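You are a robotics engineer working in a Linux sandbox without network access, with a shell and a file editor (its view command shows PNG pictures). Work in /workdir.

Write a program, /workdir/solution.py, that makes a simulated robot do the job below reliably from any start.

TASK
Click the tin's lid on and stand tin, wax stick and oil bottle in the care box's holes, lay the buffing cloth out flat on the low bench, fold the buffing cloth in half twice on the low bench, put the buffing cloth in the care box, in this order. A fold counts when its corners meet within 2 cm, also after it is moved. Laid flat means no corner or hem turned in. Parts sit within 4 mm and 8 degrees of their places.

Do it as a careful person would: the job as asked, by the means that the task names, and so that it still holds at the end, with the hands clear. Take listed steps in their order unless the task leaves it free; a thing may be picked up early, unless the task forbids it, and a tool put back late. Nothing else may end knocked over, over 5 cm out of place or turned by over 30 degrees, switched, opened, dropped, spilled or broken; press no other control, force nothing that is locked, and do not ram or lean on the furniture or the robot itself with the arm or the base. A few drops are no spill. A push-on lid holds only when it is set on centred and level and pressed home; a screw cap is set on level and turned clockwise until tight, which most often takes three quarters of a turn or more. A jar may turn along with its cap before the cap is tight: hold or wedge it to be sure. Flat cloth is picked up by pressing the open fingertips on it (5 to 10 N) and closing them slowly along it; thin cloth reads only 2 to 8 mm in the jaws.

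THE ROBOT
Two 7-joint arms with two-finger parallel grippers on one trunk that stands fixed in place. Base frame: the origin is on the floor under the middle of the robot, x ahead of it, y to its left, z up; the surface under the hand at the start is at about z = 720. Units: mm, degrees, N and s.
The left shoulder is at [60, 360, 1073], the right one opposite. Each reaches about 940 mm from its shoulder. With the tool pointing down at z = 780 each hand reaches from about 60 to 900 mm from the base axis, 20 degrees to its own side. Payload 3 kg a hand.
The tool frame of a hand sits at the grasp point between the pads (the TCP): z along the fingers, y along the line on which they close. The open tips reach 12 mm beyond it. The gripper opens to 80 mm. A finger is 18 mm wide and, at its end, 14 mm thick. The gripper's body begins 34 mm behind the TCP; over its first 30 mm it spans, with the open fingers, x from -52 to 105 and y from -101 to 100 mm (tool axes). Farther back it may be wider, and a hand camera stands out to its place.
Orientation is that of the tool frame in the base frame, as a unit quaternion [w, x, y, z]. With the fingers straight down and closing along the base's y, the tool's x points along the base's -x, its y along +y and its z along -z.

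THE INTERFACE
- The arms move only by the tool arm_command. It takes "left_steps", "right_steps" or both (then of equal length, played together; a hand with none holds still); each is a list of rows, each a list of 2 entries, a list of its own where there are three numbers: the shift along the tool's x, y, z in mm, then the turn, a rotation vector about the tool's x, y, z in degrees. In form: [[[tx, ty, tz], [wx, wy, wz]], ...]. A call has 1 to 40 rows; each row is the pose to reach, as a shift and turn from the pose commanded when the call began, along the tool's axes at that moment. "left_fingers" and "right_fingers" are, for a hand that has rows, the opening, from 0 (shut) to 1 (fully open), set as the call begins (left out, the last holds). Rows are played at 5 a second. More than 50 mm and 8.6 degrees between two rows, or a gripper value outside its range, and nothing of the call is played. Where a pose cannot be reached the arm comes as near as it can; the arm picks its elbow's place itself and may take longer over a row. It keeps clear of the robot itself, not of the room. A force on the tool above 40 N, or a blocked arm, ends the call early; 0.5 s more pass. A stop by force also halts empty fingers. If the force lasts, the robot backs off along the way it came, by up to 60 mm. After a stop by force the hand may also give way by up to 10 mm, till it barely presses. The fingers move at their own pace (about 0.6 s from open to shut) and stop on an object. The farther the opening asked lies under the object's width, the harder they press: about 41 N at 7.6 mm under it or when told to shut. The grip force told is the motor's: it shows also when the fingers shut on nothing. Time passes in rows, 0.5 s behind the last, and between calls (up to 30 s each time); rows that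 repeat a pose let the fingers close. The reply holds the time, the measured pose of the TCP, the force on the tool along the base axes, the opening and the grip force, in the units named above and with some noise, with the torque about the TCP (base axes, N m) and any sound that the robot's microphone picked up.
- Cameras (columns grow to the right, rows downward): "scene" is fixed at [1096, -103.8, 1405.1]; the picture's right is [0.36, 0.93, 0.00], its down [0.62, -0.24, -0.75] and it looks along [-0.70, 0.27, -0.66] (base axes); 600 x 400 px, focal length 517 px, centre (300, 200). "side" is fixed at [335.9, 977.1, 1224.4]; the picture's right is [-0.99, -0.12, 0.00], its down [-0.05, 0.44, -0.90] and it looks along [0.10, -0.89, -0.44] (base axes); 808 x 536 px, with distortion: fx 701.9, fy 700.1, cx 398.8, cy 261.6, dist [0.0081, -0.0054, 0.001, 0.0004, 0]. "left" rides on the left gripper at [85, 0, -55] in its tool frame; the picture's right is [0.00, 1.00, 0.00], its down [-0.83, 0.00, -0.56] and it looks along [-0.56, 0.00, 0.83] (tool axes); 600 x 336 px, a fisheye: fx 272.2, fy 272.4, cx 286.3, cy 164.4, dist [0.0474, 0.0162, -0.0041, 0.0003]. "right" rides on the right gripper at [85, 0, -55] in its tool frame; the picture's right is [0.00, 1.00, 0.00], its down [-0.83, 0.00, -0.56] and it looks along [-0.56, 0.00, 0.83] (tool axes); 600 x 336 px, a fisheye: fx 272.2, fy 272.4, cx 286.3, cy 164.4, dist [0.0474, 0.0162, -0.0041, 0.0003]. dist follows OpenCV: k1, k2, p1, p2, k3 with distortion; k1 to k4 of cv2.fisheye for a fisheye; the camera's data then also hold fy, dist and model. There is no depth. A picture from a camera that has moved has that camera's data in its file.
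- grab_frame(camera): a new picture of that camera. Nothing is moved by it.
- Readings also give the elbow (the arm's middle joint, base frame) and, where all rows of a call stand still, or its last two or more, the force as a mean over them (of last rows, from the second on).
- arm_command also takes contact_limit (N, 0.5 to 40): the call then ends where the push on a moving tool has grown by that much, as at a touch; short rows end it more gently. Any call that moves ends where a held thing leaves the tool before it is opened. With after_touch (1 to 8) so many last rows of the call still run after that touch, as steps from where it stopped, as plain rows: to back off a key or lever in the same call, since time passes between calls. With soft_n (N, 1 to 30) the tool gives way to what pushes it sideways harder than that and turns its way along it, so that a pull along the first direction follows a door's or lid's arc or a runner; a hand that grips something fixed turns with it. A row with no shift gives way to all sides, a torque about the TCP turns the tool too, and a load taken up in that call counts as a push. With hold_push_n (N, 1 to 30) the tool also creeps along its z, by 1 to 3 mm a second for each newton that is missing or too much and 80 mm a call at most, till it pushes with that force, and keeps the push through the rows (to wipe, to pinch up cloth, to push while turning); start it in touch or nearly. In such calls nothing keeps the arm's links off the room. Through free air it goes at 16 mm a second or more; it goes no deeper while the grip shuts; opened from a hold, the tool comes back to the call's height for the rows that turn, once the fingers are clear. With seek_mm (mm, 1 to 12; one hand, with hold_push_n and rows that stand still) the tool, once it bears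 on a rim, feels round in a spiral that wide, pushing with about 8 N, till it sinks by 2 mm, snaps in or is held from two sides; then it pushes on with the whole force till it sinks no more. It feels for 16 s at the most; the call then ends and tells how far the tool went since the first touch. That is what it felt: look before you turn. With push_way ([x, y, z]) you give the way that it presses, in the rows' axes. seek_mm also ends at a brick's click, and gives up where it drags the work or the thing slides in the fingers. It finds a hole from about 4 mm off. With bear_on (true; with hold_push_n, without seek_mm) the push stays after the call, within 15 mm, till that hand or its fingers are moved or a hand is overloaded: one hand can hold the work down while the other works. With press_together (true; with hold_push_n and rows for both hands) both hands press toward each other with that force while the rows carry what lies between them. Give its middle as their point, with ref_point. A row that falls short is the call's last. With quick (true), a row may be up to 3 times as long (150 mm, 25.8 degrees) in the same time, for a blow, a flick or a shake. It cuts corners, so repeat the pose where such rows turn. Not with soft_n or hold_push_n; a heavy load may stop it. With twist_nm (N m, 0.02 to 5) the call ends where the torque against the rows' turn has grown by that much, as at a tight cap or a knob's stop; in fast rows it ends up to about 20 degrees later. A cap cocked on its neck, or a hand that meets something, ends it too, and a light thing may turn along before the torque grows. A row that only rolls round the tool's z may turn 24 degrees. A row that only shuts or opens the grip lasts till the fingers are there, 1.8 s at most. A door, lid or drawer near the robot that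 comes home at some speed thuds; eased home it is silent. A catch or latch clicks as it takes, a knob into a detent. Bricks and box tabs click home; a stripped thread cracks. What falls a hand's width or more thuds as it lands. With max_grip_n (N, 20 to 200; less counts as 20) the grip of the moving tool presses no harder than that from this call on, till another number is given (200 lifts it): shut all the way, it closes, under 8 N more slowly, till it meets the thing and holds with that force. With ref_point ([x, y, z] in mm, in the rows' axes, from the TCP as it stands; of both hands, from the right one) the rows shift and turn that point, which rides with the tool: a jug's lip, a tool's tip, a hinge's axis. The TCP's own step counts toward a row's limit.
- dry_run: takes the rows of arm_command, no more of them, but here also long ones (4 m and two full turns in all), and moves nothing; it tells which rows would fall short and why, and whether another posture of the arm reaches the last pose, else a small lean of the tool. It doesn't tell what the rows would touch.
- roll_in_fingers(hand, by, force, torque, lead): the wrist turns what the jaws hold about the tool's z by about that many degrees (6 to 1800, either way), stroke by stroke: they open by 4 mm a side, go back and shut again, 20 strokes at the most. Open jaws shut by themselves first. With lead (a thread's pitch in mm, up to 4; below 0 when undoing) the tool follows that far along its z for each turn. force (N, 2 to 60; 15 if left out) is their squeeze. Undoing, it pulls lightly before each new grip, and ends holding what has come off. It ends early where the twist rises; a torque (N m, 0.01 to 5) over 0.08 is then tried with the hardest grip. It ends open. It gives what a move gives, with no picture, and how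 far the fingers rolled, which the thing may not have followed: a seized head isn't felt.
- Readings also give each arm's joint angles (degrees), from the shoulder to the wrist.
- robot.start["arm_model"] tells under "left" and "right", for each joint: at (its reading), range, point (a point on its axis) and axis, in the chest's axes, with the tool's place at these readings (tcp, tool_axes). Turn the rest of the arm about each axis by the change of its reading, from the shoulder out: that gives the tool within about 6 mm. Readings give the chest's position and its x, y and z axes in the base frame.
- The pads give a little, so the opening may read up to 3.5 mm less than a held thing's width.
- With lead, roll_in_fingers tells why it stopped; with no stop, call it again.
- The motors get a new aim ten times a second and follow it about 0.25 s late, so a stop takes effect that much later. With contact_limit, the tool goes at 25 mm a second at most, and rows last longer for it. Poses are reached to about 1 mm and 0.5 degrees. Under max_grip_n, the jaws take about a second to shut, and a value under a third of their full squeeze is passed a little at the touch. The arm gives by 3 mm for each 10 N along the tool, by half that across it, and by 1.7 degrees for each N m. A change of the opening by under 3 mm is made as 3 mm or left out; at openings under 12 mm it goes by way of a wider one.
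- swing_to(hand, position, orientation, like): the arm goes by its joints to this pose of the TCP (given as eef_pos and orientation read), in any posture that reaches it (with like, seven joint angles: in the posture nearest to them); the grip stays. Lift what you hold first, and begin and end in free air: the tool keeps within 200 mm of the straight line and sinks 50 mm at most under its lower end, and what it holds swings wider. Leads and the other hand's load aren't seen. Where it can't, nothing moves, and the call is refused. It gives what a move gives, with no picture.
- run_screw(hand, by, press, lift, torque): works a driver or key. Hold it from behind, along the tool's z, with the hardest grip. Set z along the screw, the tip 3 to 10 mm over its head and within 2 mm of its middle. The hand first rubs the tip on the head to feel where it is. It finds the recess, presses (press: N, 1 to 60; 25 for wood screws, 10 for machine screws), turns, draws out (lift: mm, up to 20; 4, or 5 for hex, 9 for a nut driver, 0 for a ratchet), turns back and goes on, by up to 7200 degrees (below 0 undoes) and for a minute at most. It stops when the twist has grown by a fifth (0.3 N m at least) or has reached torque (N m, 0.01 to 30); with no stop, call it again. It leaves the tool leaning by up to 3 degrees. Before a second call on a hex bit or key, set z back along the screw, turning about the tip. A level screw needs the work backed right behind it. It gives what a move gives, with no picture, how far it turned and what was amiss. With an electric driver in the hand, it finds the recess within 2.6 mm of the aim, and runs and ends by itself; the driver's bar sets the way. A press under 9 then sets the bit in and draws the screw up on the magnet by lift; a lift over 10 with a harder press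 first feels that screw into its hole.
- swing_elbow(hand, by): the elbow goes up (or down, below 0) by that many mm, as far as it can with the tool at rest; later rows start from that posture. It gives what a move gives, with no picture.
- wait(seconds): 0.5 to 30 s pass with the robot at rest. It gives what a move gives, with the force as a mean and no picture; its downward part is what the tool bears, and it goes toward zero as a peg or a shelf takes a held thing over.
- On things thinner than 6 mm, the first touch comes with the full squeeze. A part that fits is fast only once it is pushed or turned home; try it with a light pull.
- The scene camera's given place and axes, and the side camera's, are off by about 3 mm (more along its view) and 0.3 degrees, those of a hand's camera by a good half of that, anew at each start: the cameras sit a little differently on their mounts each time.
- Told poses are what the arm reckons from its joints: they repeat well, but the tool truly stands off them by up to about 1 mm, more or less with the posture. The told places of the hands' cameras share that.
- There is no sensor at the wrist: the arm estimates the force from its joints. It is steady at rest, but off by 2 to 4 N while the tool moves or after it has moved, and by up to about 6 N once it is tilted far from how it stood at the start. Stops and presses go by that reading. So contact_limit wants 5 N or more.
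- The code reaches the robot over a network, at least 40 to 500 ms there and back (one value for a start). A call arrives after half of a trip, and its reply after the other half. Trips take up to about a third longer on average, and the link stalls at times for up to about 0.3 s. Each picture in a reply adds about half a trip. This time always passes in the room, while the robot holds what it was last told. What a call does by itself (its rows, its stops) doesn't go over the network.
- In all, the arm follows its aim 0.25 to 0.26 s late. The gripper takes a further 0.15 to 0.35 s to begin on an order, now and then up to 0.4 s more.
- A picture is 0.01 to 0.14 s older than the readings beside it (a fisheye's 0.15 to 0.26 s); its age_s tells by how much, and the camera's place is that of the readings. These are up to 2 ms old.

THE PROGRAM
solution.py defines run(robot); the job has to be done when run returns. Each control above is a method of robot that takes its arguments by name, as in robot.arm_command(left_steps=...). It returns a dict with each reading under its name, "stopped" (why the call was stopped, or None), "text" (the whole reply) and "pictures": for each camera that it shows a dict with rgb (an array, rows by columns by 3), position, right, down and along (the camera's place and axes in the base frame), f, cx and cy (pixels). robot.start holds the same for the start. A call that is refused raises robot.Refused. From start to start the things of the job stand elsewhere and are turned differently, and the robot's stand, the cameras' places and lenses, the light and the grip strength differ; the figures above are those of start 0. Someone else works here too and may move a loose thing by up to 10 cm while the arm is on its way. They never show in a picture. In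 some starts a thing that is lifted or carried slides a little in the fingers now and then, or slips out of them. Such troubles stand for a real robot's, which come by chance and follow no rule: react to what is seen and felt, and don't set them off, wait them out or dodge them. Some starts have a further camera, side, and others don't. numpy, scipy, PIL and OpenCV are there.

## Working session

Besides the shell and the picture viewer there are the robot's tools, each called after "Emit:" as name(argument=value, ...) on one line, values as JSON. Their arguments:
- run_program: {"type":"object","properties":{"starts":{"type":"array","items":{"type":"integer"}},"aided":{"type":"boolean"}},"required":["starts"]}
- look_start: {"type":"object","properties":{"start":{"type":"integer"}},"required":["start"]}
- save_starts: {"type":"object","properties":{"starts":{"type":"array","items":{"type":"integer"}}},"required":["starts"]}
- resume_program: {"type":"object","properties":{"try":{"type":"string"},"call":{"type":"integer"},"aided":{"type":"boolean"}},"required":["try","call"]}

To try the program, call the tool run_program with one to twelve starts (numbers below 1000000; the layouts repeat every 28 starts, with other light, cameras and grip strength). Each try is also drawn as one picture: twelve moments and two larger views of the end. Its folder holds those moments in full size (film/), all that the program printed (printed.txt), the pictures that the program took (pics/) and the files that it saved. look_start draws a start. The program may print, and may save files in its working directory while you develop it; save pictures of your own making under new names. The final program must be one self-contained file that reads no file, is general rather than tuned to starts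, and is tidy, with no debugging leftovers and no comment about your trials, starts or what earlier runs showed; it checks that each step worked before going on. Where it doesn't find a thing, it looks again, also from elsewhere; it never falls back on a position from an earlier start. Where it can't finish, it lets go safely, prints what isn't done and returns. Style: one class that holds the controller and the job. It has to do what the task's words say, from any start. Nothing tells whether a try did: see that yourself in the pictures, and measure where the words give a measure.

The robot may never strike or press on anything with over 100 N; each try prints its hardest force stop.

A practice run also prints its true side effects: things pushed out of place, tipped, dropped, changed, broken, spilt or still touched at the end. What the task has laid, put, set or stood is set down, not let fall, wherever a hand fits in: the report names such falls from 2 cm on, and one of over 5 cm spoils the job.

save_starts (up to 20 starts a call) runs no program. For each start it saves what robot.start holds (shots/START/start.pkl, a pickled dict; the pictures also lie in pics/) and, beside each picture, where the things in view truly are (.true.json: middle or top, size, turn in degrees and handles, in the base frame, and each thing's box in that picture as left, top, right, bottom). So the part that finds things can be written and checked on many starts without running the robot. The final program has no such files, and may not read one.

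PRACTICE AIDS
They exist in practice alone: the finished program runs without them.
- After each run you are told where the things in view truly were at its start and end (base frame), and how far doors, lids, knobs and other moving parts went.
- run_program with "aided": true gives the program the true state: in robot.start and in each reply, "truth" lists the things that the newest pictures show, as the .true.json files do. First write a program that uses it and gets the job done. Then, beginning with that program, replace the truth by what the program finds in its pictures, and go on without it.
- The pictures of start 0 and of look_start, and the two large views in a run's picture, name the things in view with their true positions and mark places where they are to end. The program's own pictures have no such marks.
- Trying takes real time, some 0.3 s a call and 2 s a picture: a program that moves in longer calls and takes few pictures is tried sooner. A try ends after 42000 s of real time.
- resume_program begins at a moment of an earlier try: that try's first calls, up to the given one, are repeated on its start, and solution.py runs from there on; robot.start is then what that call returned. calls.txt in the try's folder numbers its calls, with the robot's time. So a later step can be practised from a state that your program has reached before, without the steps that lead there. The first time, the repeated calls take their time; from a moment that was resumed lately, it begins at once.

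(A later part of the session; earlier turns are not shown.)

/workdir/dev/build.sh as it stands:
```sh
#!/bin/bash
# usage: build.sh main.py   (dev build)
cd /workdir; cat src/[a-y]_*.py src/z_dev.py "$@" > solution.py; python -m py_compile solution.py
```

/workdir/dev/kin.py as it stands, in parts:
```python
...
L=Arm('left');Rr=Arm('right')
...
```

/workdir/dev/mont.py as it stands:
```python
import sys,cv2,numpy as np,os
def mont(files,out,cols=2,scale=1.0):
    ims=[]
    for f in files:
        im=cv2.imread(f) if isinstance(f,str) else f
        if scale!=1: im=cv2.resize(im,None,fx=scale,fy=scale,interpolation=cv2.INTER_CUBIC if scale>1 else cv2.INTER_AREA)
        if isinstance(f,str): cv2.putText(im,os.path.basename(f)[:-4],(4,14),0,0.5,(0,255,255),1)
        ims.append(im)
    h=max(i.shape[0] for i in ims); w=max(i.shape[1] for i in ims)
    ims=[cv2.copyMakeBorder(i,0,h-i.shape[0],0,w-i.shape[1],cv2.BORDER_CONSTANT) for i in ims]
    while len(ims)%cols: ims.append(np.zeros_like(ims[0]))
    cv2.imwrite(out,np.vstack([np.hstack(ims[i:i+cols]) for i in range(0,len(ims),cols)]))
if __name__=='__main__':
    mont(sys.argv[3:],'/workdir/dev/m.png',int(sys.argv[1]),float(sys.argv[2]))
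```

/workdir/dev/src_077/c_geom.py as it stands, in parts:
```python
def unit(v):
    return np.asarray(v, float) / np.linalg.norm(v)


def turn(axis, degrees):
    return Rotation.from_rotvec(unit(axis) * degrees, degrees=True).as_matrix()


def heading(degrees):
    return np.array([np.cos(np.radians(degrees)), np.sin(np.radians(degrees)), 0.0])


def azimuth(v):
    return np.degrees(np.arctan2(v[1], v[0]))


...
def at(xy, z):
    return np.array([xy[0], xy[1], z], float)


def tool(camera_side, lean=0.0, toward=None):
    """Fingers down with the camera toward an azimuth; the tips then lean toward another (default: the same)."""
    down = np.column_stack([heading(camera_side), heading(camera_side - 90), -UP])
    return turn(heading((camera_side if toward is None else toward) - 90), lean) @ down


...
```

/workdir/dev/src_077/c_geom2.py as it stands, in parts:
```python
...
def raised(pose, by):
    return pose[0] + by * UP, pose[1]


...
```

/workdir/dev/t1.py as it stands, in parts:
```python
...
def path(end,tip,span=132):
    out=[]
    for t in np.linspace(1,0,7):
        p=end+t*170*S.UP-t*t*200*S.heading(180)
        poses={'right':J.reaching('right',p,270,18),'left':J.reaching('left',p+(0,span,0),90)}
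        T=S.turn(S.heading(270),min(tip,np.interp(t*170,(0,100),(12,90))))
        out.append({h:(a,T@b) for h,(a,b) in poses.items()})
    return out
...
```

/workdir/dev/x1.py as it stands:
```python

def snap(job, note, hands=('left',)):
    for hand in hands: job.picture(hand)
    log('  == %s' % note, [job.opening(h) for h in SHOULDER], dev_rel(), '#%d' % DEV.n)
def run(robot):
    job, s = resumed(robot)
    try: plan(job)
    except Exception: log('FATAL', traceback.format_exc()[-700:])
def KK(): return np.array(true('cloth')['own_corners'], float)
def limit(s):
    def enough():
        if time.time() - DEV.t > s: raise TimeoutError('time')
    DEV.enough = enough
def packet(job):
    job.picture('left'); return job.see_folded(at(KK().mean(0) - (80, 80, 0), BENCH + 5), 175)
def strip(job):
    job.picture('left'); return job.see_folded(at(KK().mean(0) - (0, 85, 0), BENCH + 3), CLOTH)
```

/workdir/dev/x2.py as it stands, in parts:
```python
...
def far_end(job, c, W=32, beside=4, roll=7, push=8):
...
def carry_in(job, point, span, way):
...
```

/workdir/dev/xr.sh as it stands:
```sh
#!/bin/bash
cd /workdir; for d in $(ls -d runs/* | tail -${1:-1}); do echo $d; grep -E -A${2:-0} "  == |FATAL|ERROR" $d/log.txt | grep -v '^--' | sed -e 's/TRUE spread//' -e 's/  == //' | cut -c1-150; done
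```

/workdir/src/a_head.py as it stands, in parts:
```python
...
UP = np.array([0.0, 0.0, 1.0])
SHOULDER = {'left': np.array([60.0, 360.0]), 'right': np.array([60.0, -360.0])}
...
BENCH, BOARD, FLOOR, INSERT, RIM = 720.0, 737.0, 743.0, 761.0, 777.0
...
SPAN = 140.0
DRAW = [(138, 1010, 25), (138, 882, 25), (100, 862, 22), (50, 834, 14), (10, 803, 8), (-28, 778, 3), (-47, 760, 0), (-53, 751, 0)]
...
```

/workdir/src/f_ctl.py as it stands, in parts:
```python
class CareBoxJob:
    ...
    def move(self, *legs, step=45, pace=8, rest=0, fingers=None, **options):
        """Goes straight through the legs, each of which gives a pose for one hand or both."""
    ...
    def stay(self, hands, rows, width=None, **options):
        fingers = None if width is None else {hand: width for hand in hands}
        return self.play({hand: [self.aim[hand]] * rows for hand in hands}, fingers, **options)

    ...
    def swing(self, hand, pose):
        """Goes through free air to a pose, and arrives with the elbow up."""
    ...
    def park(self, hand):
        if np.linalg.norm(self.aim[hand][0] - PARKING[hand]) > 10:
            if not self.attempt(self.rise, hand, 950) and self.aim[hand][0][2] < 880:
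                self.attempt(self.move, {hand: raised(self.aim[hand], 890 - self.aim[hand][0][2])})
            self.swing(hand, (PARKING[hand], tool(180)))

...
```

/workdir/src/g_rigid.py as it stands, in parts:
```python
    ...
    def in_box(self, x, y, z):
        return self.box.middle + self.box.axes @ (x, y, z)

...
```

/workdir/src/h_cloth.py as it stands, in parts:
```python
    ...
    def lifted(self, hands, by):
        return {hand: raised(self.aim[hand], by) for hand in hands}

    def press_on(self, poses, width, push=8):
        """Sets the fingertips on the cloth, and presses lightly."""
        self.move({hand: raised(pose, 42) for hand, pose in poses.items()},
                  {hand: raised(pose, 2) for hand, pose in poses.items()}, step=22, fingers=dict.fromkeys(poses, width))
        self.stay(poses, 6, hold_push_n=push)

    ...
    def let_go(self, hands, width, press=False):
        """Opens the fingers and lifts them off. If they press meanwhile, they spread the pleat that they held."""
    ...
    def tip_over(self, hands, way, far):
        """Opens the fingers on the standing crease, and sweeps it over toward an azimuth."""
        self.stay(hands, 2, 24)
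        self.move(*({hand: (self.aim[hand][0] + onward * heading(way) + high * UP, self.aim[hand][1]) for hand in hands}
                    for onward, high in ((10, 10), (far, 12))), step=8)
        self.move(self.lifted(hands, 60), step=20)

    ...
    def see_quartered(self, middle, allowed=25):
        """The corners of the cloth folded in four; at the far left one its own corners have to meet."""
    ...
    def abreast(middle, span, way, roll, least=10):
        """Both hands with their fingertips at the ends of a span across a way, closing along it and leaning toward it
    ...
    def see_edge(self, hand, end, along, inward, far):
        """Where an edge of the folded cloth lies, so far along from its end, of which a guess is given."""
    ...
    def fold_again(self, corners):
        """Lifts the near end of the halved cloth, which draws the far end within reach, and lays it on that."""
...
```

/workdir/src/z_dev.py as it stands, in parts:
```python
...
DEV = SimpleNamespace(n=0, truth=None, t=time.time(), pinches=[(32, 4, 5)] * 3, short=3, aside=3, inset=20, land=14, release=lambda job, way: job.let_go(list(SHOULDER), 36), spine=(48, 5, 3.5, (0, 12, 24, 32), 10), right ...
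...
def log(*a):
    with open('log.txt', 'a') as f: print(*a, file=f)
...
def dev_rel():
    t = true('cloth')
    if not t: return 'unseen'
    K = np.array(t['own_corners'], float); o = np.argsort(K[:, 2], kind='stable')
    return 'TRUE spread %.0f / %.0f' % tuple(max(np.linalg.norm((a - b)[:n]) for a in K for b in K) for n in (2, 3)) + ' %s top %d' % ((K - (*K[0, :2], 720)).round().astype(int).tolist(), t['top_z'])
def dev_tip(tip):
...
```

View /workdir/dev/m.png

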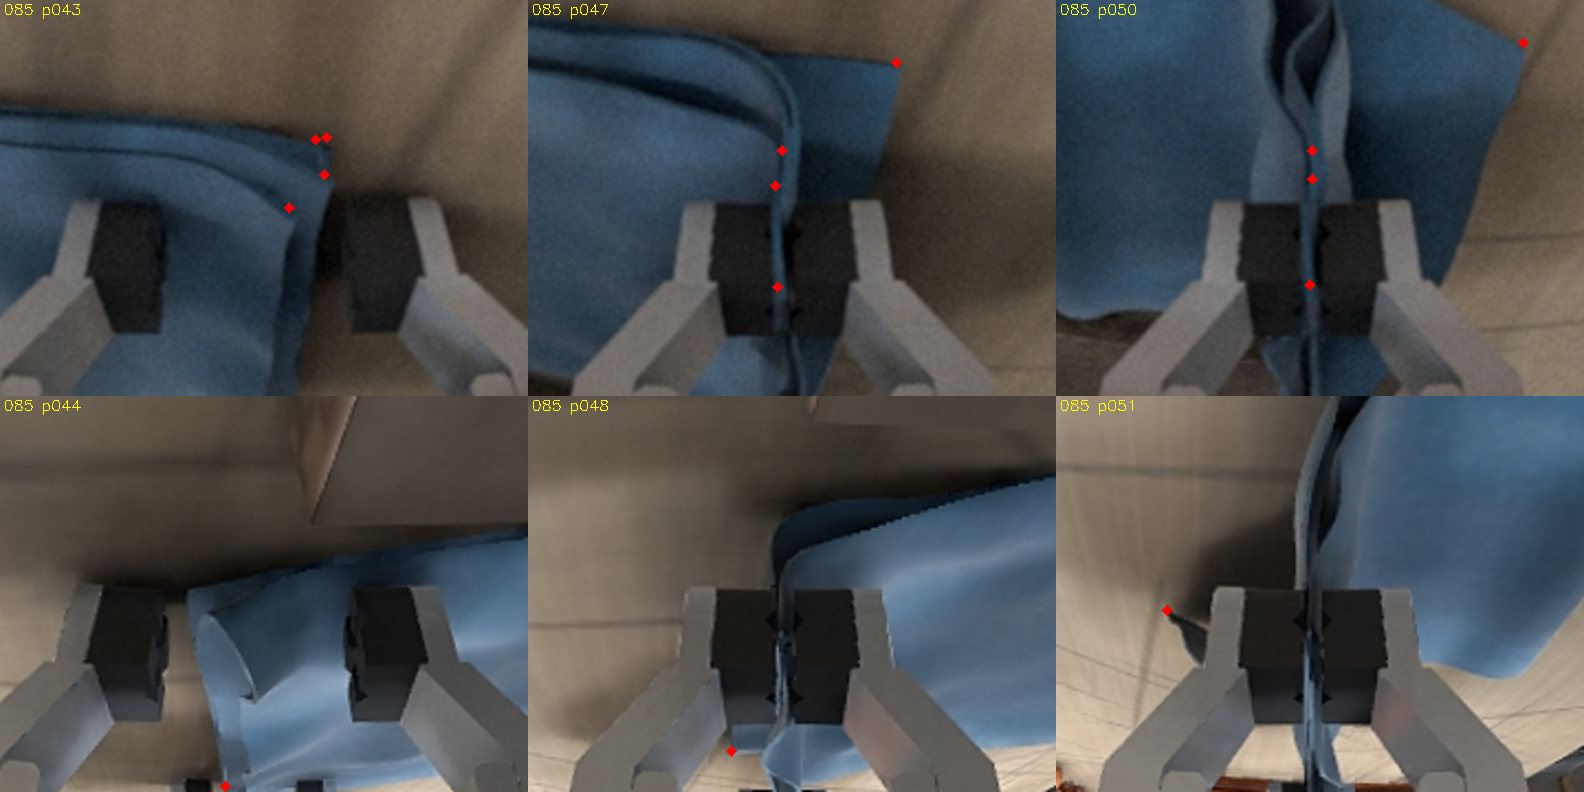

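```bash
cd /workdir
cat >> dev/x2.py <<'E'
def precurl(job, c, W=32, beside=4, roll=5, over=10):
    across = unit(c[2] - c[3]); way = np.cross(across, UP)
    def pose(p, r): return {'left': job.abreast(p - SPAN / 2 * across, SPAN, way, r)['left']}
    job.move(pose(c[2] - 25 * way - 15 * across + 90 * UP, 0), rest=2, fingers={'left': 70})
    edge = job.see_edge('left', c[2], -across, -way, DEV.inset)
    p = at(edge - (W / 2 - beside) * way, BENCH + 4)
    job.press_on(pose(p, -roll), W)
    job.stay(['left'], 2, 0, hold_push_n=8)
    job.move(job.lifted(['left'], 6), rest=1, fingers={'left': 0})
    snap(job, 'curl grip')
    job.let_go(['left'], 40)
    snap(job, 'curled')
E
cat > dev/plan.py <<'E'
def plan(job):
    DEV.short = 15
    c = strip(job); precurl(job, c)
    c = job.fold_again(c); carry_in(job, *far_end(job, c))
E
dev/build.sh dev/known.py dev/x1.py dev/x2.py dev/plan.py
```

```text
(no output)
```

Emit:
resume_program(try="072_start234", call=190, aided=true)

```text
start 234: the program ran to its end; ended at 411 s after 65 calls; force stops 0; side effects: care cloth is still touched; picture: runs/086_start234/film.png
truly, at the start (base frame, mm): polish tin middle [349.0, 40.0, 754.0], turned -90.0 degrees; wax stick middle [495.0, 38.0, 768.0], turned -82.0 degrees; oil bottle middle [550.0, 38.0, 783.0], turned -90.0 degrees; polish lid middle [438.0, 38.0, 743.0], turned -90.0 degrees; buffing cloth middle [452.0, 263.0, 739.0], its own corners [[443.0, 410.0, 727.0], [459.0, 253.0, 721.0], [439.0, 156.0, 721.0], [382.0, 284.0, 721.0]], 25% lying open; low bench top [583.0, 240.0, 720.0], turned -90.0 degrees; care box top [450.0, -219.0, 743.0], turned -90.0 degrees; care box middle [450.0, -180.0, 757.0], turned -90.0 degrees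; care kit board middle [450.0, -130.0, 735.0], turned -90.0 degrees
truly, at the end (base frame, mm): polish tin middle [385.0, -66.0, 760.0], turned -108.0 degrees; wax stick middle [461.0, -65.0, 774.0], turned -90.0 degrees; oil bottle middle [521.0, -65.0, 789.0], turned -90.0 degrees; polish lid middle [385.0, -66.0, 775.0], turned -109.0 degrees; buffing cloth middle [395.0, -224.0, 795.0], its own corners [[412.0, -134.0, 874.0], [415.0, -149.0, 887.0], [412.0, -290.0, 744.0], [411.0, -136.0, 868.0]], 14% lying open; low bench top [583.0, 240.0, 720.0], turned -90.0 degrees; care box top [450.0, -219.0, 743.0], turned -90.0 degrees; care box middle [450.0, -180.0, 757.0], turned -90.0 degrees; care kit board middle [450.0, -130.0, 735.0], turned -90.0 degrees
truly, parts that move: first castor wheel turns from 0 (shut) to 360 (open) degrees: -0 at the start, -0 to -0 on the way, -0 at the end; first castor fork turns from 0 (shut) to 360 (open) degrees: 0 at the start, 0 to 0 on the way, 0 at the end
```

```bash
cd /workdir && dev/xr.sh | cut -c1-190
```

```text
runs/086_start234
folded 350.0 [173. 351. 173. 363.] stray 4 TRUE open 0.51 top 733 sides [6, 355, 8, 353] diag [355, 353] z [2, 1, 1, 8]
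curl grip [1.9, 24.0]  356 / 356 [[0, 0, 1], [-2, -7, 1], [354, -7, 1], [339, -5, 19]] top 739 #10
curled [39.7, 24.0]  357 / 357 [[0, 0, 1], [-2, -7, 1], [355, -6, 1], [350, -3, 16]] top 736 #13
grip 32 [2.6, 2.2]  344 / 345 [[0, 0, 25], [-1, -6, 22], [343, -3, 1], [337, 1, 16]] top 751
left behind -1.00  295 / 301 [[0, 0, 63], [-1, -6, 60], [294, -3, 1], [288, 1, 16]] top 790
drawn [365. 204. 929.] [574. 290. 723.] [[365, 295, 933], [363, 288, 930], [574, 290, 721], [567, 294, 736]]
drawn [365. 204. 939.] [570. 290. 723.] [[365, 295, 942], [364, 289, 939], [571, 290, 721], [564, 294, 736]]
over  19 / 25 [[0, 0, 17], [-1, -7, 15], [18, -6, 1], [16, 0, 1]] top 746
folded 175.0 [176. 175. 171. 172.] stray 4  10 / 13 [[0, 0, 10], [-4, -8, 12], [2, -5, 1], [-1, 2, 5]] top 742
spread 7.1
pressed [31.7, 32.0]  10 / 13 [[0, 0, 8], [-5, -7, 12], [2, -5, 1], [-1, 2, 5]] top 733 #54
grip [3.2, 3.2]  20 / 45 [[0, 0, 28], [4, -14, 41], [19, -1, 1], [0, -1, 23]] top 761 #58
lifted [3.2, 3.2]  73 / 113 [[0, 0, 78], [2, -15, 91], [70, -20, 1], [0, -1, 72]] top 811 #61
hanging [3.2, 3.2]  171 / 234 [[0, 0, 302], [2, -15, 315], [27, -169, 143], [0, -1, 296]] top 1035 #64
FATAL ^^^^^^^^^^^^^^^^^^^^
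```

```bash
cd /workdir; for r in 036 037 038 046 047 066 067 069 071 076; do d=$(ls -d runs/${r}_* | head -1); echo $d; grep -E "  == " $d/log.txt | sed -e 's/TRUE spread//' -e 's/  == //' | cut -c1-130 | tail -8; done
```

```text
runs/036_start213
step z 736.6 [33.1, 24.1]  11 / 12 [[0, 0, 6], [-9, -6, 7], [-6, -9, 1], [-1, 1, 4]] top 748 #39
step z 736.0 [25.6, 24.1]  12 / 12 [[0, 0, 6], [-7, -4, 7], [-7, -9, 1], [-1, 1, 4]] top 747 #41
step z 735.3 [10.1, 24.1]  12 / 18 [[0, 0, 14], [-7, -1, 16], [-12, -1, 1], [-1, -1, 1]] top 751 #43
shut z 735.3 [8.6, 24.1]  12 / 20 [[0, 0, 18], [-6, 0, 18], [-11, 0, 1], [1, -2, 1]] top 751 #45
grip 4 4.0  139 / 144 [[0, 0, 44], [-5, 0, 41], [129, 36, 1], [84, 23, 81]] top 802
hanging  99 / 227 [[0, 0, 290], [1, 0, 277], [98, 11, 85], [75, 43, 287]] top 1041
over  248 / 250 [[0, 0, 28], [8, 21, 24], [248, 15, 53], [57, 51, 46]] top 804
folded 175.0 [123. 241. 123. 212.] stray 35  248 / 249 [[0, 0, 24], [8, 20, 24], [247, 17, 50], [30, 54, 65]] top 802
runs/037_start213
over  105 / 105 [[0, 0, 3], [-15, 29, 3], [37, 88, 1], [41, 97, 3]] top 758
folded 175.0 [174. 172. 168. 178.] stray 7  104 / 104 [[0, 0, 3], [-15, 28, 3], [37, 87, 1], [41, 96, 3]] top 747
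spread 1.4
grip 4 3.2  105 / 105 [[0, 0, 3], [-15, 28, 3], [35, 88, 1], [39, 97, 3]] top 798
hanging  11 / 26 [[0, 0, 124], [-3, -7, 145], [-11, 1, 122], [-6, -4, 121]] top 1037
over  49 / 49 [[0, 0, 24], [-8, -27, 24], [-45, 5, 24], [-31, -24, 26]] top 781
folded 175.0 [168. 170. 156. 153.] stray 15  50 / 50 [[0, 0, 24], [-7, -26, 24], [-45, 6, 24], [-31, -24, 26]] top 775
spread 59.4
runs/038_start213
grip 2 2.5  271 / 272 [[0, 0, 25], [-14, 0, 35], [251, 7, 1], [256, 17, 3]] top 783
apex  151 / 196 [[0, 0, 124], [-13, 14, 128], [119, 67, 1], [124, 77, 3]] top 886 [[575, 219, 844], [562, 233, 848], [694, 286, 72
over  13 / 17 [[0, 0, 12], [-8, -8, 10], [-7, -11, 1], [-2, -2, 5]] top 746
folded 175.0 [179. 175. 169. 178.] stray 6  14 / 14 [[0, 0, 6], [-9, -8, 7], [-8, -11, 1], [-3, -1, 4]] top 739
spread 3.2
grip 4 9.7  14 / 15 [[0, 0, 6], [-10, -8, 7], [-9, -11, 1], [-3, -1, 4]] top 795
runs/046_start213
grip 4 5.8  15 / 15 [[0, 0, 5], [-11, -10, 7], [-9, -10, 1], [-3, 0, 4]] top 806
hanging  36 / 49 [[0, 0, 140], [-20, -1, 162], [10, -21, 129], [8, -1, 134]] top 1049
over  68 / 68 [[0, 0, 26], [14, -7, 28], [-16, -66, 26], [1, -3, 25]] top 786
folded 175.0 [178. 173. 152. 178.] stray 12  69 / 69 [[0, 0, 26], [14, -7, 28], [-15, -67, 26], [2, -3, 24]] top 782
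spread 1.4
runs/047_start213
grip [6.8, 24.1]  16 / 16 [[0, 0, 5], [-11, -11, 7], [-10, -10, 1], [-4, 0, 3]] top 806 #13
hanging [3.2, 24.1]  37 / 42 [[0, 0, 147], [30, -6, 161], [-1, 15, 141], [-2, 7, 144]] top 1049 #16
comb [3.2, 24.1]  28 / 30 [[0, 0, 34], [3, 28, 44], [-14, 21, 26], [-5, 2, 34]] top 907 #19
laid [3.6, 24.1]  29 / 29 [[0, 0, 24], [10, 26, 24], [-16, 24, 25], [-3, 2, 24]] top 787 #22
boxed [166. 177. 180. 174.] stray 13  29 / 29 [[0, 0, 24], [10, 26, 24], [-17, 24, 25], [-3, 3, 24]] top 772 [[443, -321, 744], [4
runs/066_start213
spine [[539.0, 117.0, 728.0], [532.0, 292.0, 728.0], [706.0, 296.0, 728.0], [713.0, 128.0, 728.0]] 141.13994404475525 [[708, 298, 
above [40.0, 40.0]  13 / 14 [[0, 0, 5], [-9, -7, 7], [-9, -10, 1], [-3, 0, 3]] top 739 #9
shut [11.2, 6.8]  29 / 29 [[0, 0, 2], [-11, -7, 5], [13, -22, 1], [17, -13, 4]] top 752 #15
lifted [11.2, 6.8]  14 / 22 [[0, 0, 65], [1, -7, 80], [-8, -11, 60], [-4, -5, 60]] top 945 #18
hanging [11.2, 6.8]  13 / 22 [[0, 0, 70], [0, -6, 85], [-7, -11, 65], [-3, -5, 65]] top 950 #21
comb [11.2, 6.8]  16 / 24 [[0, 0, 13], [-3, -2, 26], [-8, -14, 6], [-2, -7, 6]] top 853 #23
down [11.2, 6.8]  15 / 16 [[0, 0, 29], [-11, -3, 30], [1, -11, 24], [4, -6, 27]] top 766 #25
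in box  16 / 16 [[0, 0, 30], [-11, -2, 30], [0, -10, 24], [4, -6, 27]] top 765 [[91, 50, 750], [80, 48, 750], [91, 40, 744], [95, 
runs/067_start213
spine [[539.0, 117.0, 728.0], [532.0, 292.0, 728.0], [706.0, 296.0, 728.0], [713.0, 128.0, 728.0]] 141.13994404475525 [[708, 298, 
above [40.0, 40.0]  13 / 14 [[0, 0, 5], [-9, -7, 7], [-9, -10, 1], [-3, 0, 3]] top 739 #9
shut [11.2, 6.5]  14 / 14 [[0, 0, 6], [-13, -4, 6], [-6, -11, 1], [-1, -1, 4]] top 753 #15
lifted [10.8, 6.5]  14 / 27 [[0, 0, 61], [0, -2, 80], [-12, -8, 57], [-7, 0, 60]] top 945 #18
hanging [11.2, 6.5]  13 / 27 [[0, 0, 67], [-2, 0, 86], [-10, -8, 62], [-6, 1, 66]] top 951 #21
comb [11.2, 6.5]  13 / 24 [[0, 0, 7], [-6, 3, 24], [-10, -9, 4], [-5, 0, 5]] top 854 #23
down [11.2, 6.5]  17 / 17 [[0, 0, 29], [-16, 2, 29], [-2, -7, 24], [-1, 0, 28]] top 767 #25
in box  17 / 17 [[0, 0, 29], [-15, 1, 29], [-1, -8, 24], [0, -1, 28]] top 764 [[95, 47, 749], [80, 48, 749], [94, 39, 744], [95, 4
runs/069_start213
folded 175 [175. 174. 168. 174.] stray 5  13 / 14 [[0, 0, 5], [-9, -7, 7], [-9, -10, 1], [-3, 0, 3]] top 739
spine [[539.0, 117.0, 728.0], [532.0, 292.0, 728.0], [706.0, 296.0, 728.0], [713.0, 128.0, 728.0]] 141.13994404475525 [[708, 298, 
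above [50.0, 50.0]  13 / 14 [[0, 0, 5], [-9, -7, 7], [-9, -10, 1], [-3, 0, 3]] top 739 #9
shut [11.2, 7.6]  16 / 16 [[0, 0, 7], [-15, -4, 7], [-9, -7, 1], [-4, 3, 5]] top 755 #15
lifted [11.2, 7.2]  15 / 25 [[0, 0, 62], [-1, -6, 79], [-15, 0, 59], [-10, 6, 59]] top 947 #18
hanging [11.2, 7.2]  14 / 24 [[0, 0, 66], [-2, -4, 83], [-14, 1, 63], [-9, 7, 63]] top 954 #21
runs/071_start213
spine 48 [9.7]  12 / 13 [[0, 0, 6], [-10, -7, 7], [-6, -10, 1], [-2, 0, 4]] top 762
folded 175.0 [173. 165. 174. 171.] stray 6  14 / 14 [[0, 0, 6], [-12, -8, 7], [-7, -10, 1], [-2, 0, 4]] top 742
spread 0.7
spine 48 [16.2, 5.8]  17 / 17 [[0, 0, 6], [-16, -5, 7], [-6, -9, 1], [-1, 0, 5]] top 755
hanging [14.0, 5.8]  16 / 26 [[0, 0, 164], [-2, 0, 182], [-16, -2, 160], [-9, 12, 164]] top 1032
down  16 / 16 [[0, 0, 29], [-14, 2, 31], [-3, 9, 24], [-5, 15, 28]] top 777
folded 175.0 [164. 166. 178. 172.] stray 11  17 / 17 [[0, 0, 30], [-17, 3, 30], [-5, 9, 24], [-6, 13, 28]] top 770
spread 1.8
runs/076_start234
over  13 / 19 [[0, 0, 17], [0, -6, 14], [11, 1, 1], [9, 4, 1]] top 740
folded 175.0 [178. 178. 175. 172.] stray 4  10 / 13 [[0, 0, 11], [-4, -5, 12], [-4, 2, 1], [-6, 5, 5]] top 738
spread 9.6
spine 48 [7.7, 11.5]  17 / 20 [[0, 0, 10], [-16, 1, 12], [1, -1, 1], [-1, 2, 6]] top 757
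hanging [8.0, 11.5]  19 / 48 [[0, 0, 147], [1, 2, 163], [-16, -6, 119], [-6, -2, 125]] top 1032
down  23 / 24 [[0, 0, 30], [-12, 1, 35], [9, -5, 24], [11, -3, 31]] top 781
folded 175.0 [176. 183. 178. 176.] stray 9  24 / 25 [[0, 0, 30], [-12, 1, 35], [10, -5, 24], [12, -3, 31]] top 760
spread 15.0
```

```bash
cd /workdir && for r in 080 082 085 086; do echo $r; grep -E "^    (end|corner) " runs/${r}_*/log.txt | grep " end " | cut -c1-48 | tr '\n' ' '; echo; done; grep -n "def terrain" -A16 src/d_see.py; grep -n "def in_box" -A3 src/g_rigid.py; python - <<'E'
import sys; sys.path.insert(0,'dev')
from kin import *
print(L.lim.tolist(), Rr.lim.tolist())
E
```

```text
080
    end [344. 126. 723.] edge [344. 134. 723.] [     end [347. 292. 723.] edge [345. 272. 723.] [     end [582. 133. 723.] edge [582. 141. 723.] [     end [571. 294. 723.] edge [575. 274. 723.] [     end [420. 109. 726.] edge [416. 117. 726.] [     end [404. 282. 726.] edge [404. 261. 726.] [ 
082
    end [344. 125. 723.] edge [344. 133. 723.] [     end [347. 292. 723.] edge [345. 272. 723.] [     end [574. 124. 723.] edge [575. 132. 723.] [     end [568. 287. 723.] edge [572. 267. 723.] [     end [423. 106. 726.] edge [419. 114. 726.] [     end [404. 274. 726.] edge [405. 254. 726.] [ 
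085
    end [344. 126. 723.] edge [344. 134. 723.] [     end [346. 292. 723.] edge [345. 272. 723.] [     end [579. 124. 723.] edge [580. 132. 723.] [     end [567. 287. 723.] edge [572. 267. 723.] [     end [594. 123. 726.] edge [594. 131. 726.] [     end [566. 294. 726.] edge [572. 275. 726.] [ 
086
    end [698. 289. 723.] edge [702. 269. 723.] [     end [347. 126. 723.] edge [347. 134. 723.] [     end [349. 293. 723.] edge [347. 273. 723.] [     end [584. 133. 723.] edge [584. 141. 723.] [     end [569. 289. 723.] edge [572. 269. 723.] [     end [595. 133. 726.] edge [595. 141. 726.] [     end [567. 299. 726.] edge [572. 279. 726.] [ 
89:def terrain(box, points):
90-    """Height of the bench, the board or the box under these points."""
91-    x, y = np.moveaxis((points - box.middle) @ box.axes, -1, 0)[:2]
92-    z = np.where((abs(x) < 135) & (abs(y - 50) < 220), BOARD, BENCH)
93-    z = np.where((abs(x) < 120) & (abs(y) < 157.5), RIM, z)
94-    z = np.where((abs(x) < 112) & (abs(y + 37) < 112.5), FLOOR, z)
95-    z = np.where((abs(x) < 112) & (abs(y - 116) < 33.5), INSERT, z)
96-    for hole_x, hole_y, half in HOLES.values():
97-        z = np.where(np.hypot(x - hole_x, y - hole_y) < half + 5, FLOOR, z)
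98-    return z
99-
100-
101-def squat(name):
102-    return height(name) < 2 * radius(name)
103-
104-
105-def matcher(name, pictures, step, others=None, box=None, above=0):
4:    def in_box(self, x, y, z):
5-        return self.box.middle + self.box.axes @ (x, y, z)
6-
7-    def seat(self, name):
[[-164.0, 164.0], [-99.0, 99.0], [-164.0, 164.0], [6.0, 174.0], [-164.0, 164.0], [-33.0, 179.0], [-209.0, 119.0]] [[-164.0, 164.0], [-99.0, 99.0], [-164.0, 164.0], [6.0, 174.0], [-164.0, 164.0], [-33.0, 179.0], [-209.0, 119.0]]
```

```bash
cd /workdir
cat >> dev/x2.py <<'E'
def pair(middle, span, way, roll, sl=15, sr=15):
    across = np.cross(UP, way)
    def pose(side, splay):
        axes = turn(-across, roll) @ tool(azimuth(side), -splay)
        return middle + span / 2 * side - 12 * axes[:, 2], axes
    return {'left': pose(across, sl), 'right': pose(-across, sr)}
def shove(job, c, by):
    p = at(c.mean(0), BENCH + 17); job.stay(['left'], 2, 60)
    job.press_on({'left': (p, tool(90))}, 60)
    job.move({'left': (job.aim['left'][0] + by, job.aim['left'][1])}, step=6, rest=1, hold_push_n=6)
    job.move(job.lifted(['left'], 100)); snap(job, 'shoved')
    return c + by
def by_crease(job, c, W=48, beside=4, roll=3.5, push=10, ri=20, li=14):
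    ends = c[[0, 3]]; middle, way = ends.mean(0), np.cross(unit(ends[1] - ends[0]), UP); across = np.cross(UP, way)
    job.swing('left', raised(pair(middle - 30 * way, SPAN + 100, way, 0)['left'], 180))
    job.swing('right', raised(pair(middle - 30 * way, SPAN + 100, way, 0)['right'], 160))
    job.move(pair(middle - 25 * way + 90 * UP, SPAN, way, 0), rest=2, fingers=dict.fromkeys(SHOULDER, 70))
    right = job.see_edge('right', ends[0], across, -way, ri); left = job.see_edge('left', ends[1], -across, -way, li)
    edge, span, way = (left + right) / 2, np.linalg.norm(left - right), np.cross(unit(left - right), UP)
    log('  == span', span)
    point = at(edge - (W / 2 - beside) * way, BENCH + 8)
    job.press_on(pair(point, span, way, -roll), W, push); job.stay(SHOULDER, 3, hold_push_n=push)
    snap(job, 'pressed', ('left', 'right'))
    job.stay(SHOULDER, 2, 0, hold_push_n=push)
    job.move(job.lifted(SHOULDER, 18), step=9, fingers=dict.fromkeys(SHOULDER, 0))
    snap(job, 'grip', ('left', 'right'))
    job.move(pair(point - 15 * way + 35 * UP, span, way, 0), pair(point - 50 * way + 75 * UP, span, way, 0), step=20, rest=2)
    snap(job, 'lifted', ('left', 'right'))
    return point, span, way
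def comb_in(job, point, span, way):
    top = point - 90 * way + 230 * UP
    job.move(pair(point - 85 * way + 150 * UP, span, way, 0), pair(top, span, way, 0), step=25)
    a = azimuth(way); way = job.box.axes[:, 0]
    job.move(*(pair(top + t * np.array([60, -40, 50]), span, heading(a * (1 - t)), 0) for t in (0.25, 0.5, 0.75, 1)), step=25)
    snap(job, 'turned')
    legs = [pair(job.in_box(x, -42, z), span, way, min(roll, 15), 5, 15) for x, z, roll in DRAW]
    job.move(legs[0], step=35, rest=2); snap(job, 'hanging')
    job.move(*legs[1:], step=20, rest=1); snap(job, 'down')
    job.tip_over(SHOULDER, azimuth(-way), 20)
    job.move(job.lifted(SHOULDER, 110)); job.park('right')
    job.see_quartered(job.in_box(0, -39, FLOOR + 6), 40)
E
cat > dev/plan.py <<'E'
def plan(job):
    c = shove(job, packet(job), np.array([0, 25, 0.])); comb_in(job, *by_crease(job, c))
E
dev/build.sh dev/known.py dev/x1.py dev/x2.py dev/plan.py
```

```text
(no output)
```

Emit:
resume_program(try="082_start234", call=225, aided=true)

```text
start 234: the program ran to its end; ended at 435 s after 42 calls; force stops 0; side effects: none; picture: runs/087_start234/film.png
truly, at the start (base frame, mm): polish tin middle [349.0, 40.0, 754.0], turned -90.0 degrees; wax stick middle [495.0, 38.0, 768.0], turned -82.0 degrees; oil bottle middle [550.0, 38.0, 783.0], turned -90.0 degrees; polish lid middle [438.0, 38.0, 743.0], turned -90.0 degrees; buffing cloth middle [452.0, 263.0, 739.0], its own corners [[443.0, 410.0, 727.0], [459.0, 253.0, 721.0], [439.0, 156.0, 721.0], [382.0, 284.0, 721.0]], 25% lying open; low bench top [583.0, 240.0, 720.0], turned -90.0 degrees; care box top [450.0, -219.0, 743.0], turned -90.0 degrees; care box middle [450.0, -180.0, 757.0], turned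 -90.0 degrees; care kit board middle [450.0, -130.0, 735.0], turned -90.0 degrees
truly, at the end (base frame, mm): polish tin middle [385.0, -66.0, 760.0], turned -108.0 degrees; wax stick middle [461.0, -65.0, 774.0], turned -90.0 degrees; oil bottle middle [521.0, -65.0, 789.0], turned -90.0 degrees; polish lid middle [385.0, -66.0, 775.0], turned -109.0 degrees; buffing cloth middle [389.0, -183.0, 755.0], its own corners [[437.0, -106.0, 777.0], [420.0, -106.0, 772.0], [454.0, -107.0, 765.0], [449.0, -106.0, 768.0]], 16% lying open; low bench top [583.0, 240.0, 720.0], turned -90.0 degrees; care box top [450.0, -219.0, 743.0], turned -90.0 degrees; care box middle [450.0, -180.0, 757.0], turned -90.0 degrees; care kit board middle [450.0, -130.0, 735.0], turned -90.0 degrees
truly, parts that move: first castor wheel turns from 0 (shut) to 360 (open) degrees: -0 at the start, -0 to -0 on the way, -0 at the end
```

```bash
cd /workdir && dev/xr.sh | cut -c1-190; d=$(ls -d runs/* | tail -1); grep -E "^  #([1-9][0-9]) [lr] " $d/log.txt | cut -c1-260
```

```text
runs/087_start234
folded 175 [181. 180. 172. 180.] stray 5  10 / 12 [[0, 0, 10], [-4, -6, 10], [-8, -2, 1], [-10, 1, 3]] top 740
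shoved [60.2, 36.5]  11 / 13 [[0, 0, 10], [-4, -6, 10], [-8, -2, 1], [-11, 1, 3]] top 740 #9
span 132.8080950929278
pressed [47.7, 48.6]  11 / 13 [[0, 0, 10], [-5, -6, 10], [-8, -2, 1], [-11, 1, 3]] top 740 #19
grip [3.8, 6.4]  21 / 22 [[0, 0, 6], [-1, -12, 10], [-12, 2, 1], [-14, 5, 4]] top 764 #23
lifted [3.8, 6.4]  19 / 20 [[0, 0, 5], [-1, -10, 10], [-12, 1, 1], [-14, 4, 4]] top 829 #26
turned [3.8, 5.4]  21 / 32 [[0, 0, 142], [-2, 1, 160], [14, -12, 136], [5, -12, 137]] top 1033 #29
hanging [3.8, 5.4]  17 / 27 [[0, 0, 143], [-1, -2, 158], [11, -13, 137], [3, -13, 138]] top 1035 #31
down [4.5, 5.8]  35 / 35 [[0, 0, 24], [-18, 1, 24], [11, -19, 26], [8, -13, 24]] top 782 #33
folded 175.0 [189. 119. 156. 116.] stray 16  34 / 35 [[0, 0, 57], [-17, 0, 52], [17, -1, 45], [12, 0, 48]] top 787
FATAL tion.py", line 1829, in run
  #10 l t=382.4 rt=54 n=1 swing at [628. 183. 917.] err [-0.3 -0.   0.5] 0.2 F [-1. -0.  0.] op 60.2 J [12, 26, 4, 104, 5, 64, -159]  
  #11 r t=386.8 rt=63 n=1 swing at [384. 151. 897.] err [-0.5  0.5  0.4] 0.2 F [ 1. -0.  0.] op 36.5 J [51, 21, 8, 121, -28, 32, 74]  
  #12 l t=388.4 rt=65 n=5  at [580. 172. 827.] err [0.2 0.2 0.2] 0.1 F [-0.  0. -0.] op 70.1 J [13, 29, 5, 116, 5, 50, -158]  
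  #12 r t=388.4 rt=65 n=5  at [435. 152. 826.] err [-0.  -0.4 -0.9] 0.2 F [ 1. -1.  0.] op 70.4 J [49, 33, 5, 114, -31, 26, 72]  
  #15 l t=390.3 rt=73 n=5  at [581. 158. 742.] err [ 0.5 -0.6  0.5] 0.3 F [ 1. -0.  1.] op 48.0 J [18, 41, 3, 110, 1, 44, -157]  
  #15 r t=390.3 rt=73 n=5  at [442. 151. 741.] err [ 0.3  0.  -0.3] 0.1 F [ 0. -0.  1.] op 48.3 J [52, 44, -1, 110, -34, 16, 80]  
  #16 l t=392.1 rt=87 n=6 hold_p at [580. 159. 736.] err [-1.2 -0.1 -5.2] 0.4 F [ 2. -2.  9.] op 48.0 J [17, 41, 3, 110, 1, 43, -157]  
  #16 r t=392.1 rt=87 n=6 hold_p at [443. 151. 736.] err [ 0.9  0.  -5.2] 0.5 F [-3. -4. 10.] op 48.6 J [52, 45, 0, 110, -33, 16, 80]  
  #17 l t=393.3 rt=99 n=3 hold_p at [580. 159. 736.] err [ 0.  -0.1  0. ] 0.0 F [ 0.  1. 12.] op 47.7 J [17, 41, 3, 110, 1, 44, -157]  
  #17 r t=393.3 rt=99 n=3 hold_p at [443. 151. 736.] err [0. 0. 0.] 0.0 F [-3. -4. 10.] op 48.6 J [52, 45, 0, 110, -33, 16, 80]  
  #20 l t=395.6 rt=122 n=2 hold_p at [579. 159. 738.] err [-0.1  0.1  1.3] 0.5 F [-2.  2. 12.] op 3.8 J [17, 41, 3, 110, 1, 44, -157]  
  #20 r t=395.6 rt=122 n=2 hold_p at [445. 152. 736.] err [2.4 1.6 0. ] 0.8 F [ 2. -0. 10.] op 8.6 J [52, 45, -1, 109, -33, 15, 81]  
  #21 l t=396.6 rt=131 n=2  at [578. 159. 750.] err [-1.4 -0.2 -5.2] 0.3 F [-2. -1. -1.] op 3.8 J [17, 39, 4, 111, 1, 45, -157]  
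  #21 r t=396.6 rt=131 n=2  at [444. 151. 749.] err [-0.8 -1.5 -5.2] 0.3 F [ 3. -1.  0.] op 6.4 J [52, 43, 0, 111, -33, 16, 80]  
  #24 l t=398.8 rt=156 n=7  at [577. 210. 815.] err [-0.9  0.4  0.2] 0.3 F [-5. -2. -0.] op 3.8 J [10, 29, 5, 118, 3, 48, -164]  
  #24 r t=398.8 rt=156 n=7  at [440. 201. 815.] err [ 1.4 -0.2  0.7] 0.4 F [ 6. -0. -1.] op 6.4 J [53, 40, 4, 103, -28, 31, 76]  
  #27 l t=401.2 rt=185 n=8  at [575. 250. 970.] err [-0.5  0.5  0. ] 0.3 F [-4.  0. -1.] op 3.8 J [6, 11, 5, 118, 3, 66, -167]  
  #27 r t=401.2 rt=185 n=8  at [439. 241. 970.] err [ 2.3 -0.4  0.7] 0.4 F [ 5. -1. -1.] op 6.4 J [53, 30, 8, 94, -22, 50, 70]  
  #28 l t=405.6 rt=221 n=16  at [ 566.  275. 1021.] err [0.3 0.2 1.1] 0.2 F [ 1. -3.  1.] op 3.8 J [4, -3, 1, 131, 19, 52, -96]  
  #28 r t=405.6 rt=221 n=16  at [ 564.  137. 1020.] err [-2.2  1.2  0. ] 0.4 F [1. 3. 1.] op 5.4 J [16, 29, 31, 94, -4, 50, -45]  
  #30 l t=409.3 rt=258 n=15  at [ 585. -157. 1023.] err [ 0.4 -1.7  1.3] 0.4 F [-0.  0.  0.] op 3.8 J [37, 29, 11, 89, -16, 49, -36]  
  #30 r t=409.3 rt=258 n=15  at [ 583. -293. 1021.] err [-1.8 -0.2 -0.1] 0.4 F [1. 3. 0.] op 5.4 J [-13, -6, 18, 138, 28, 35, -107]  
  #32 l t=415.9 rt=323 n=23  at [ 400. -156.  769.] err [ 2.5 -0.3  5.6] 0.9 F [ 0. -3. 12.] op 4.5 J [22, 46, 33, 111, -43, 30, -6]  
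  #32 r t=415.9 rt=323 n=23  at [ 397. -292.  769.] err [-0.4  0.2  6.2] 0.5 F [ 2.  4. 17.] op 5.8 J [-25, 19, 38, 159, 55, 4, -134]  
  #34 l t=423.7 rt=378 n=2  at [ 400. -158.  771.] err [ 0.  -1.8  2.6] 0.3 F [-1. -1.  1.] op 23.7 J [22, 46, 33, 111, -43, 30, -6]  
  #34 r t=423.7 rt=378 n=2  at [ 398. -293.  771.] err [ 0.9 -0.5  1.9] 0.0 F [ 1. -0.  2.] op 24.3 J [-25, 18, 38, 160, 54, 4, -133]  
  #35 l t=425.1 rt=387 n=4  at [ 380. -153.  774.] err [ 0.2  4.5 -9. ] 1.1 F [ 1. -0. -1.] op 23.7 J [22, 44, 34, 114, -42, 30, -5]  
  #35 r t=425.1 rt=387 n=4  at [ 375. -293.  776.] err [-2.4  0.  -6.6] 0.5 F [1. 0. 1.] op 24.3 J [-29, 16, 43, 163, 59, 4, -136]  
  #36 l t=426.2 rt=396 n=3  at [ 380. -152.  834.] err [ 0.4  0.9 -0.4] 0.2 F [-1.  2.  1.] op 23.7 J [18, 37, 40, 117, -36, 35, -8]  
  #36 r t=426.2 rt=396 n=3  at [ 375. -293.  836.] err [ 0.   0.1 -0.6] 0.1 F [0. 0. 1.] op 24.3 J [-28, -5, 43, 167, 55, 21, -127]  
  #37 l t=427.4 rt=405 n=3  at [ 379. -153.  945.] err [-0.5  0.   0.6] 0.1 F [1. 1. 0.] op 23.7 J [10, 25, 51, 117, -24, 45, -16]  
  #37 r t=427.4 rt=405 n=3  at [ 375. -293.  946.] err [-0.5 -0.2 -0.3] 0.2 F [ 1. -0. -0.] op 24.3 J [-25, -34, 35, 166, 46, 51, -116]  
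  #38 r t=429.1 rt=411 n=3  at [ 452. -277.  950.] err [ 0.9  0.1 -0.5] 0.3 F [ 0. -0.  2.] op 24.3 J [-17, -15, 26, 154, 33, 43, -106]  
  #39 r t=431.7 rt=415 n=1 swing at [ 400. -600. 1100.] err [-0.3 -0.4  0.3] 0.2 F [ 1. -1.  2.] op 24.3 J [-34, -24, -1, 139, 0, 65, -35]  
  #40 l t=433.3 rt=418 n=5  at [ 450. -206.  982.] err [-0.6  0.4 -0. ] 0.2 F [-1.  2. -0.] op 80.0 J [31, 44, 40, 74, -32, 85, -18]  
  #42 l t=434.7 rt=421 n=1 elbow at [ 449. -207.  983.] err [-1.  -0.4  0.2] 0.0 F [-2.  1.  0.] op 80.0 J [44, 39, 20, 75, -19, 81, -24]  {'left hand out of reach, approached as far as the arm can': 'row 1'}
```

```bash
cd /workdir && d=$(ls -d runs/* | tail -1); python dev/show.py raw 3 0.9 $d/p018* $d/p022* $d/p025* $d/p019* $d/p023* $d/p026* $d/p031* $d/p033* $d/p041*; grep -A1 -E "#(29|31|33) picture" $d/log.txt | grep cloth | cut -c1-120
```

```text
     cloth [[551, 284, 862], [549, 285, 880], [565, 272, 856], [556, 272, 857]] top 1033.0 open 0.06
     cloth [[581, -144, 863], [580, -146, 878], [592, -157, 857], [584, -157, 858]] top 1035.0 open 0.05
     cloth [[537, -150, 744], [519, -149, 744], [548, -169, 746], [545, -163, 744]] top 782.0 open 0.22
```

View /workdir/dev/m.png

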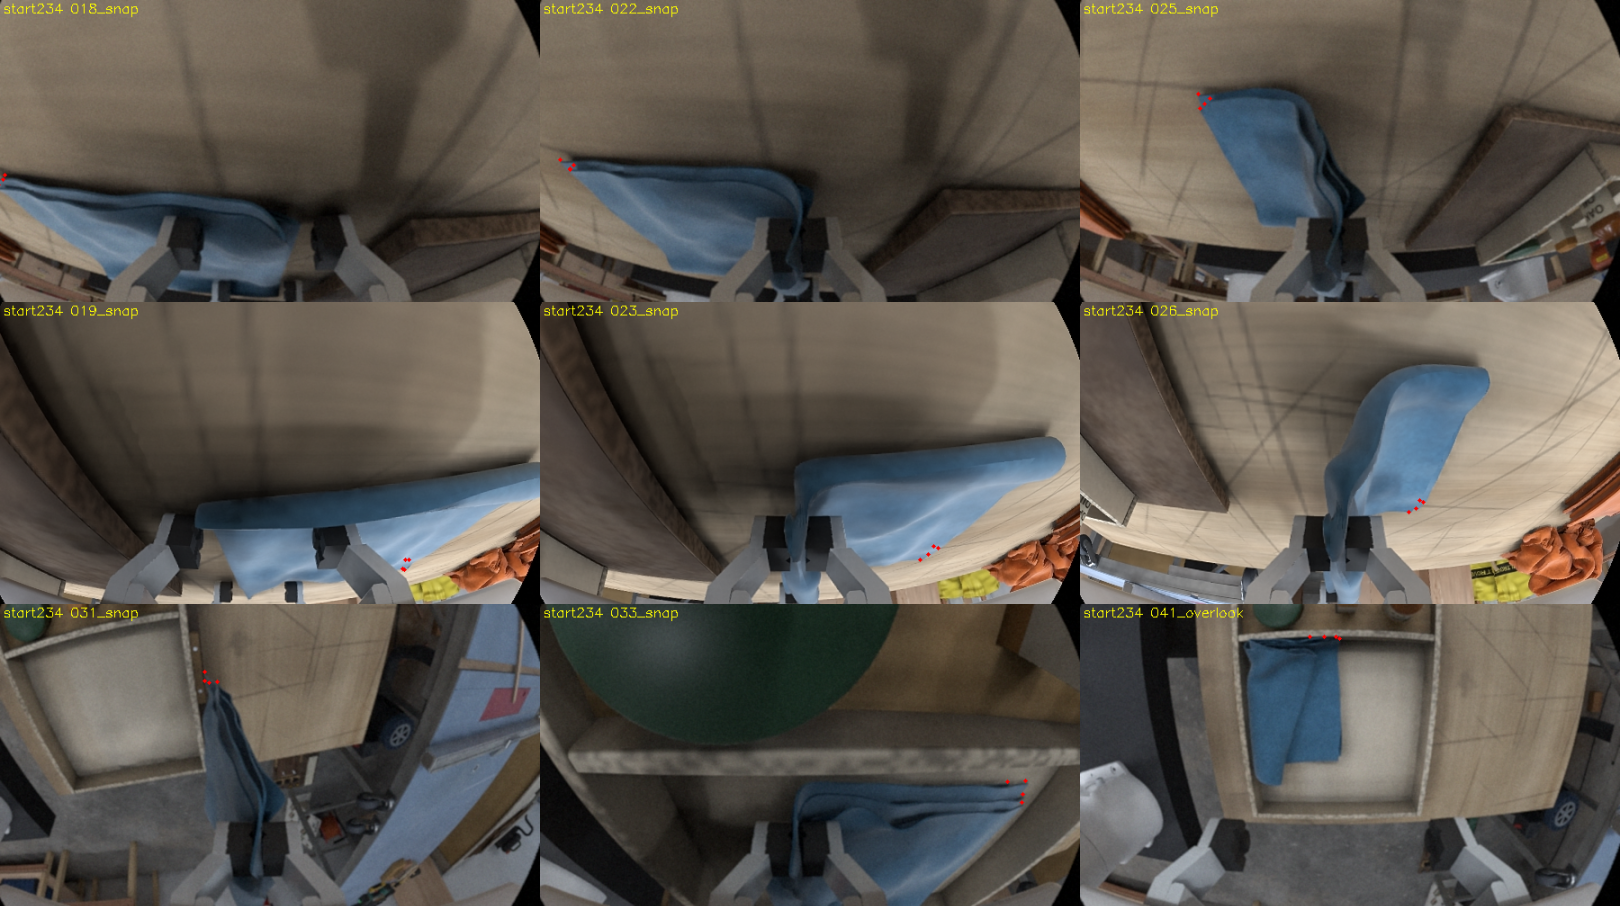

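```bash
cd /workdir; grep -E "^  #(5[0-9]|6[0-5]) " runs/080*/log.txt | cut -c1-75; grep -A1 -E "#6[0-5] picture" runs/080*/log.txt | grep cloth | cut -c1-120
```

```text
  #50 picture left put_in_box 
  #51 l t=398.1 rt=333 n=23  at [ 399. -148.  764.] err [2.1 2.4 1. ] 0.6 F
  #51 r t=398.1 rt=333 n=23  at [ 396. -297.  764.] err [-1.   2.   1.1] 0.
  #52 picture left put_in_box 
  #53 l t=400.2 rt=357 n=2  at [ 399. -149.  764.] err [ 0.3 -0.6  0.3] 0.3
  #53 r t=400.2 rt=357 n=2  at [ 396. -296.  764.] err [-0.6  0.7  0.1] 0.2
  #54 l t=401.6 rt=366 n=4  at [ 379. -147.  775.] err [ 0.4  1.2 -0.7] 0.7
  #54 r t=401.6 rt=366 n=4  at [ 378. -299.  776.] err [ 1.7 -1.7 -0.1] 0.2
  #55 l t=403.7 rt=370 n=3  at [ 380. -147.  836.] err [ 0.8  1.3 -0.5] 0.7
  #55 r t=403.7 rt=370 n=3  at [ 377. -298.  836.] err [-0.7  0.9  0. ] 0.3
  #56 l t=405.7 rt=373 n=3  at [ 381. -148.  944.] err [ 2.1  0.1 -2.2] 0.7
  #56 r t=405.7 rt=373 n=3  at [ 377. -298.  946.] err [-0.6  0.5  0.1] 0.2
  #57 r t=406.8 rt=374 n=3  at [ 453. -283.  950.] err [-0.   0.8 -0.1] 0.4
  #58 r t=410.8 rt=380 n=1 swing at [ 400. -600. 1100.] err [-0.1  0.  -0.1
  #59 l t=413.2 rt=383 n=5  at [ 449. -206.  984.] err [-1.5  0.5  1. ] 0.5
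  #60 picture left overlook 
  #61 l t=414.4 rt=386 n=1 elbow at [ 449. -206.  984.] err [-1.4  0.2  1.4
  #62 l t=416.2 rt=388 n=6  at [ 558. -135.  862.] err [ 1.  -0.5 -0.1] 0.2
  #63 picture left overlook 
  #64 l t=417.6 rt=391 n=3  at [ 558. -134.  950.] err [ 0.5  0.1 -0.1] 0.1
  #65 l t=420.0 rt=394 n=1 swing at [ 443.  -21. 1000.] err [-0.   0.  -0.4
     cloth [[544, -121, 749], [532, -123, 758], [560, -123, 744], [559, -126, 753]] top 761.0 open 0.27
     cloth [[544, -121, 749], [532, -123, 758], [560, -123, 744], [559, -126, 753]] top 761.0 open 0.27
```

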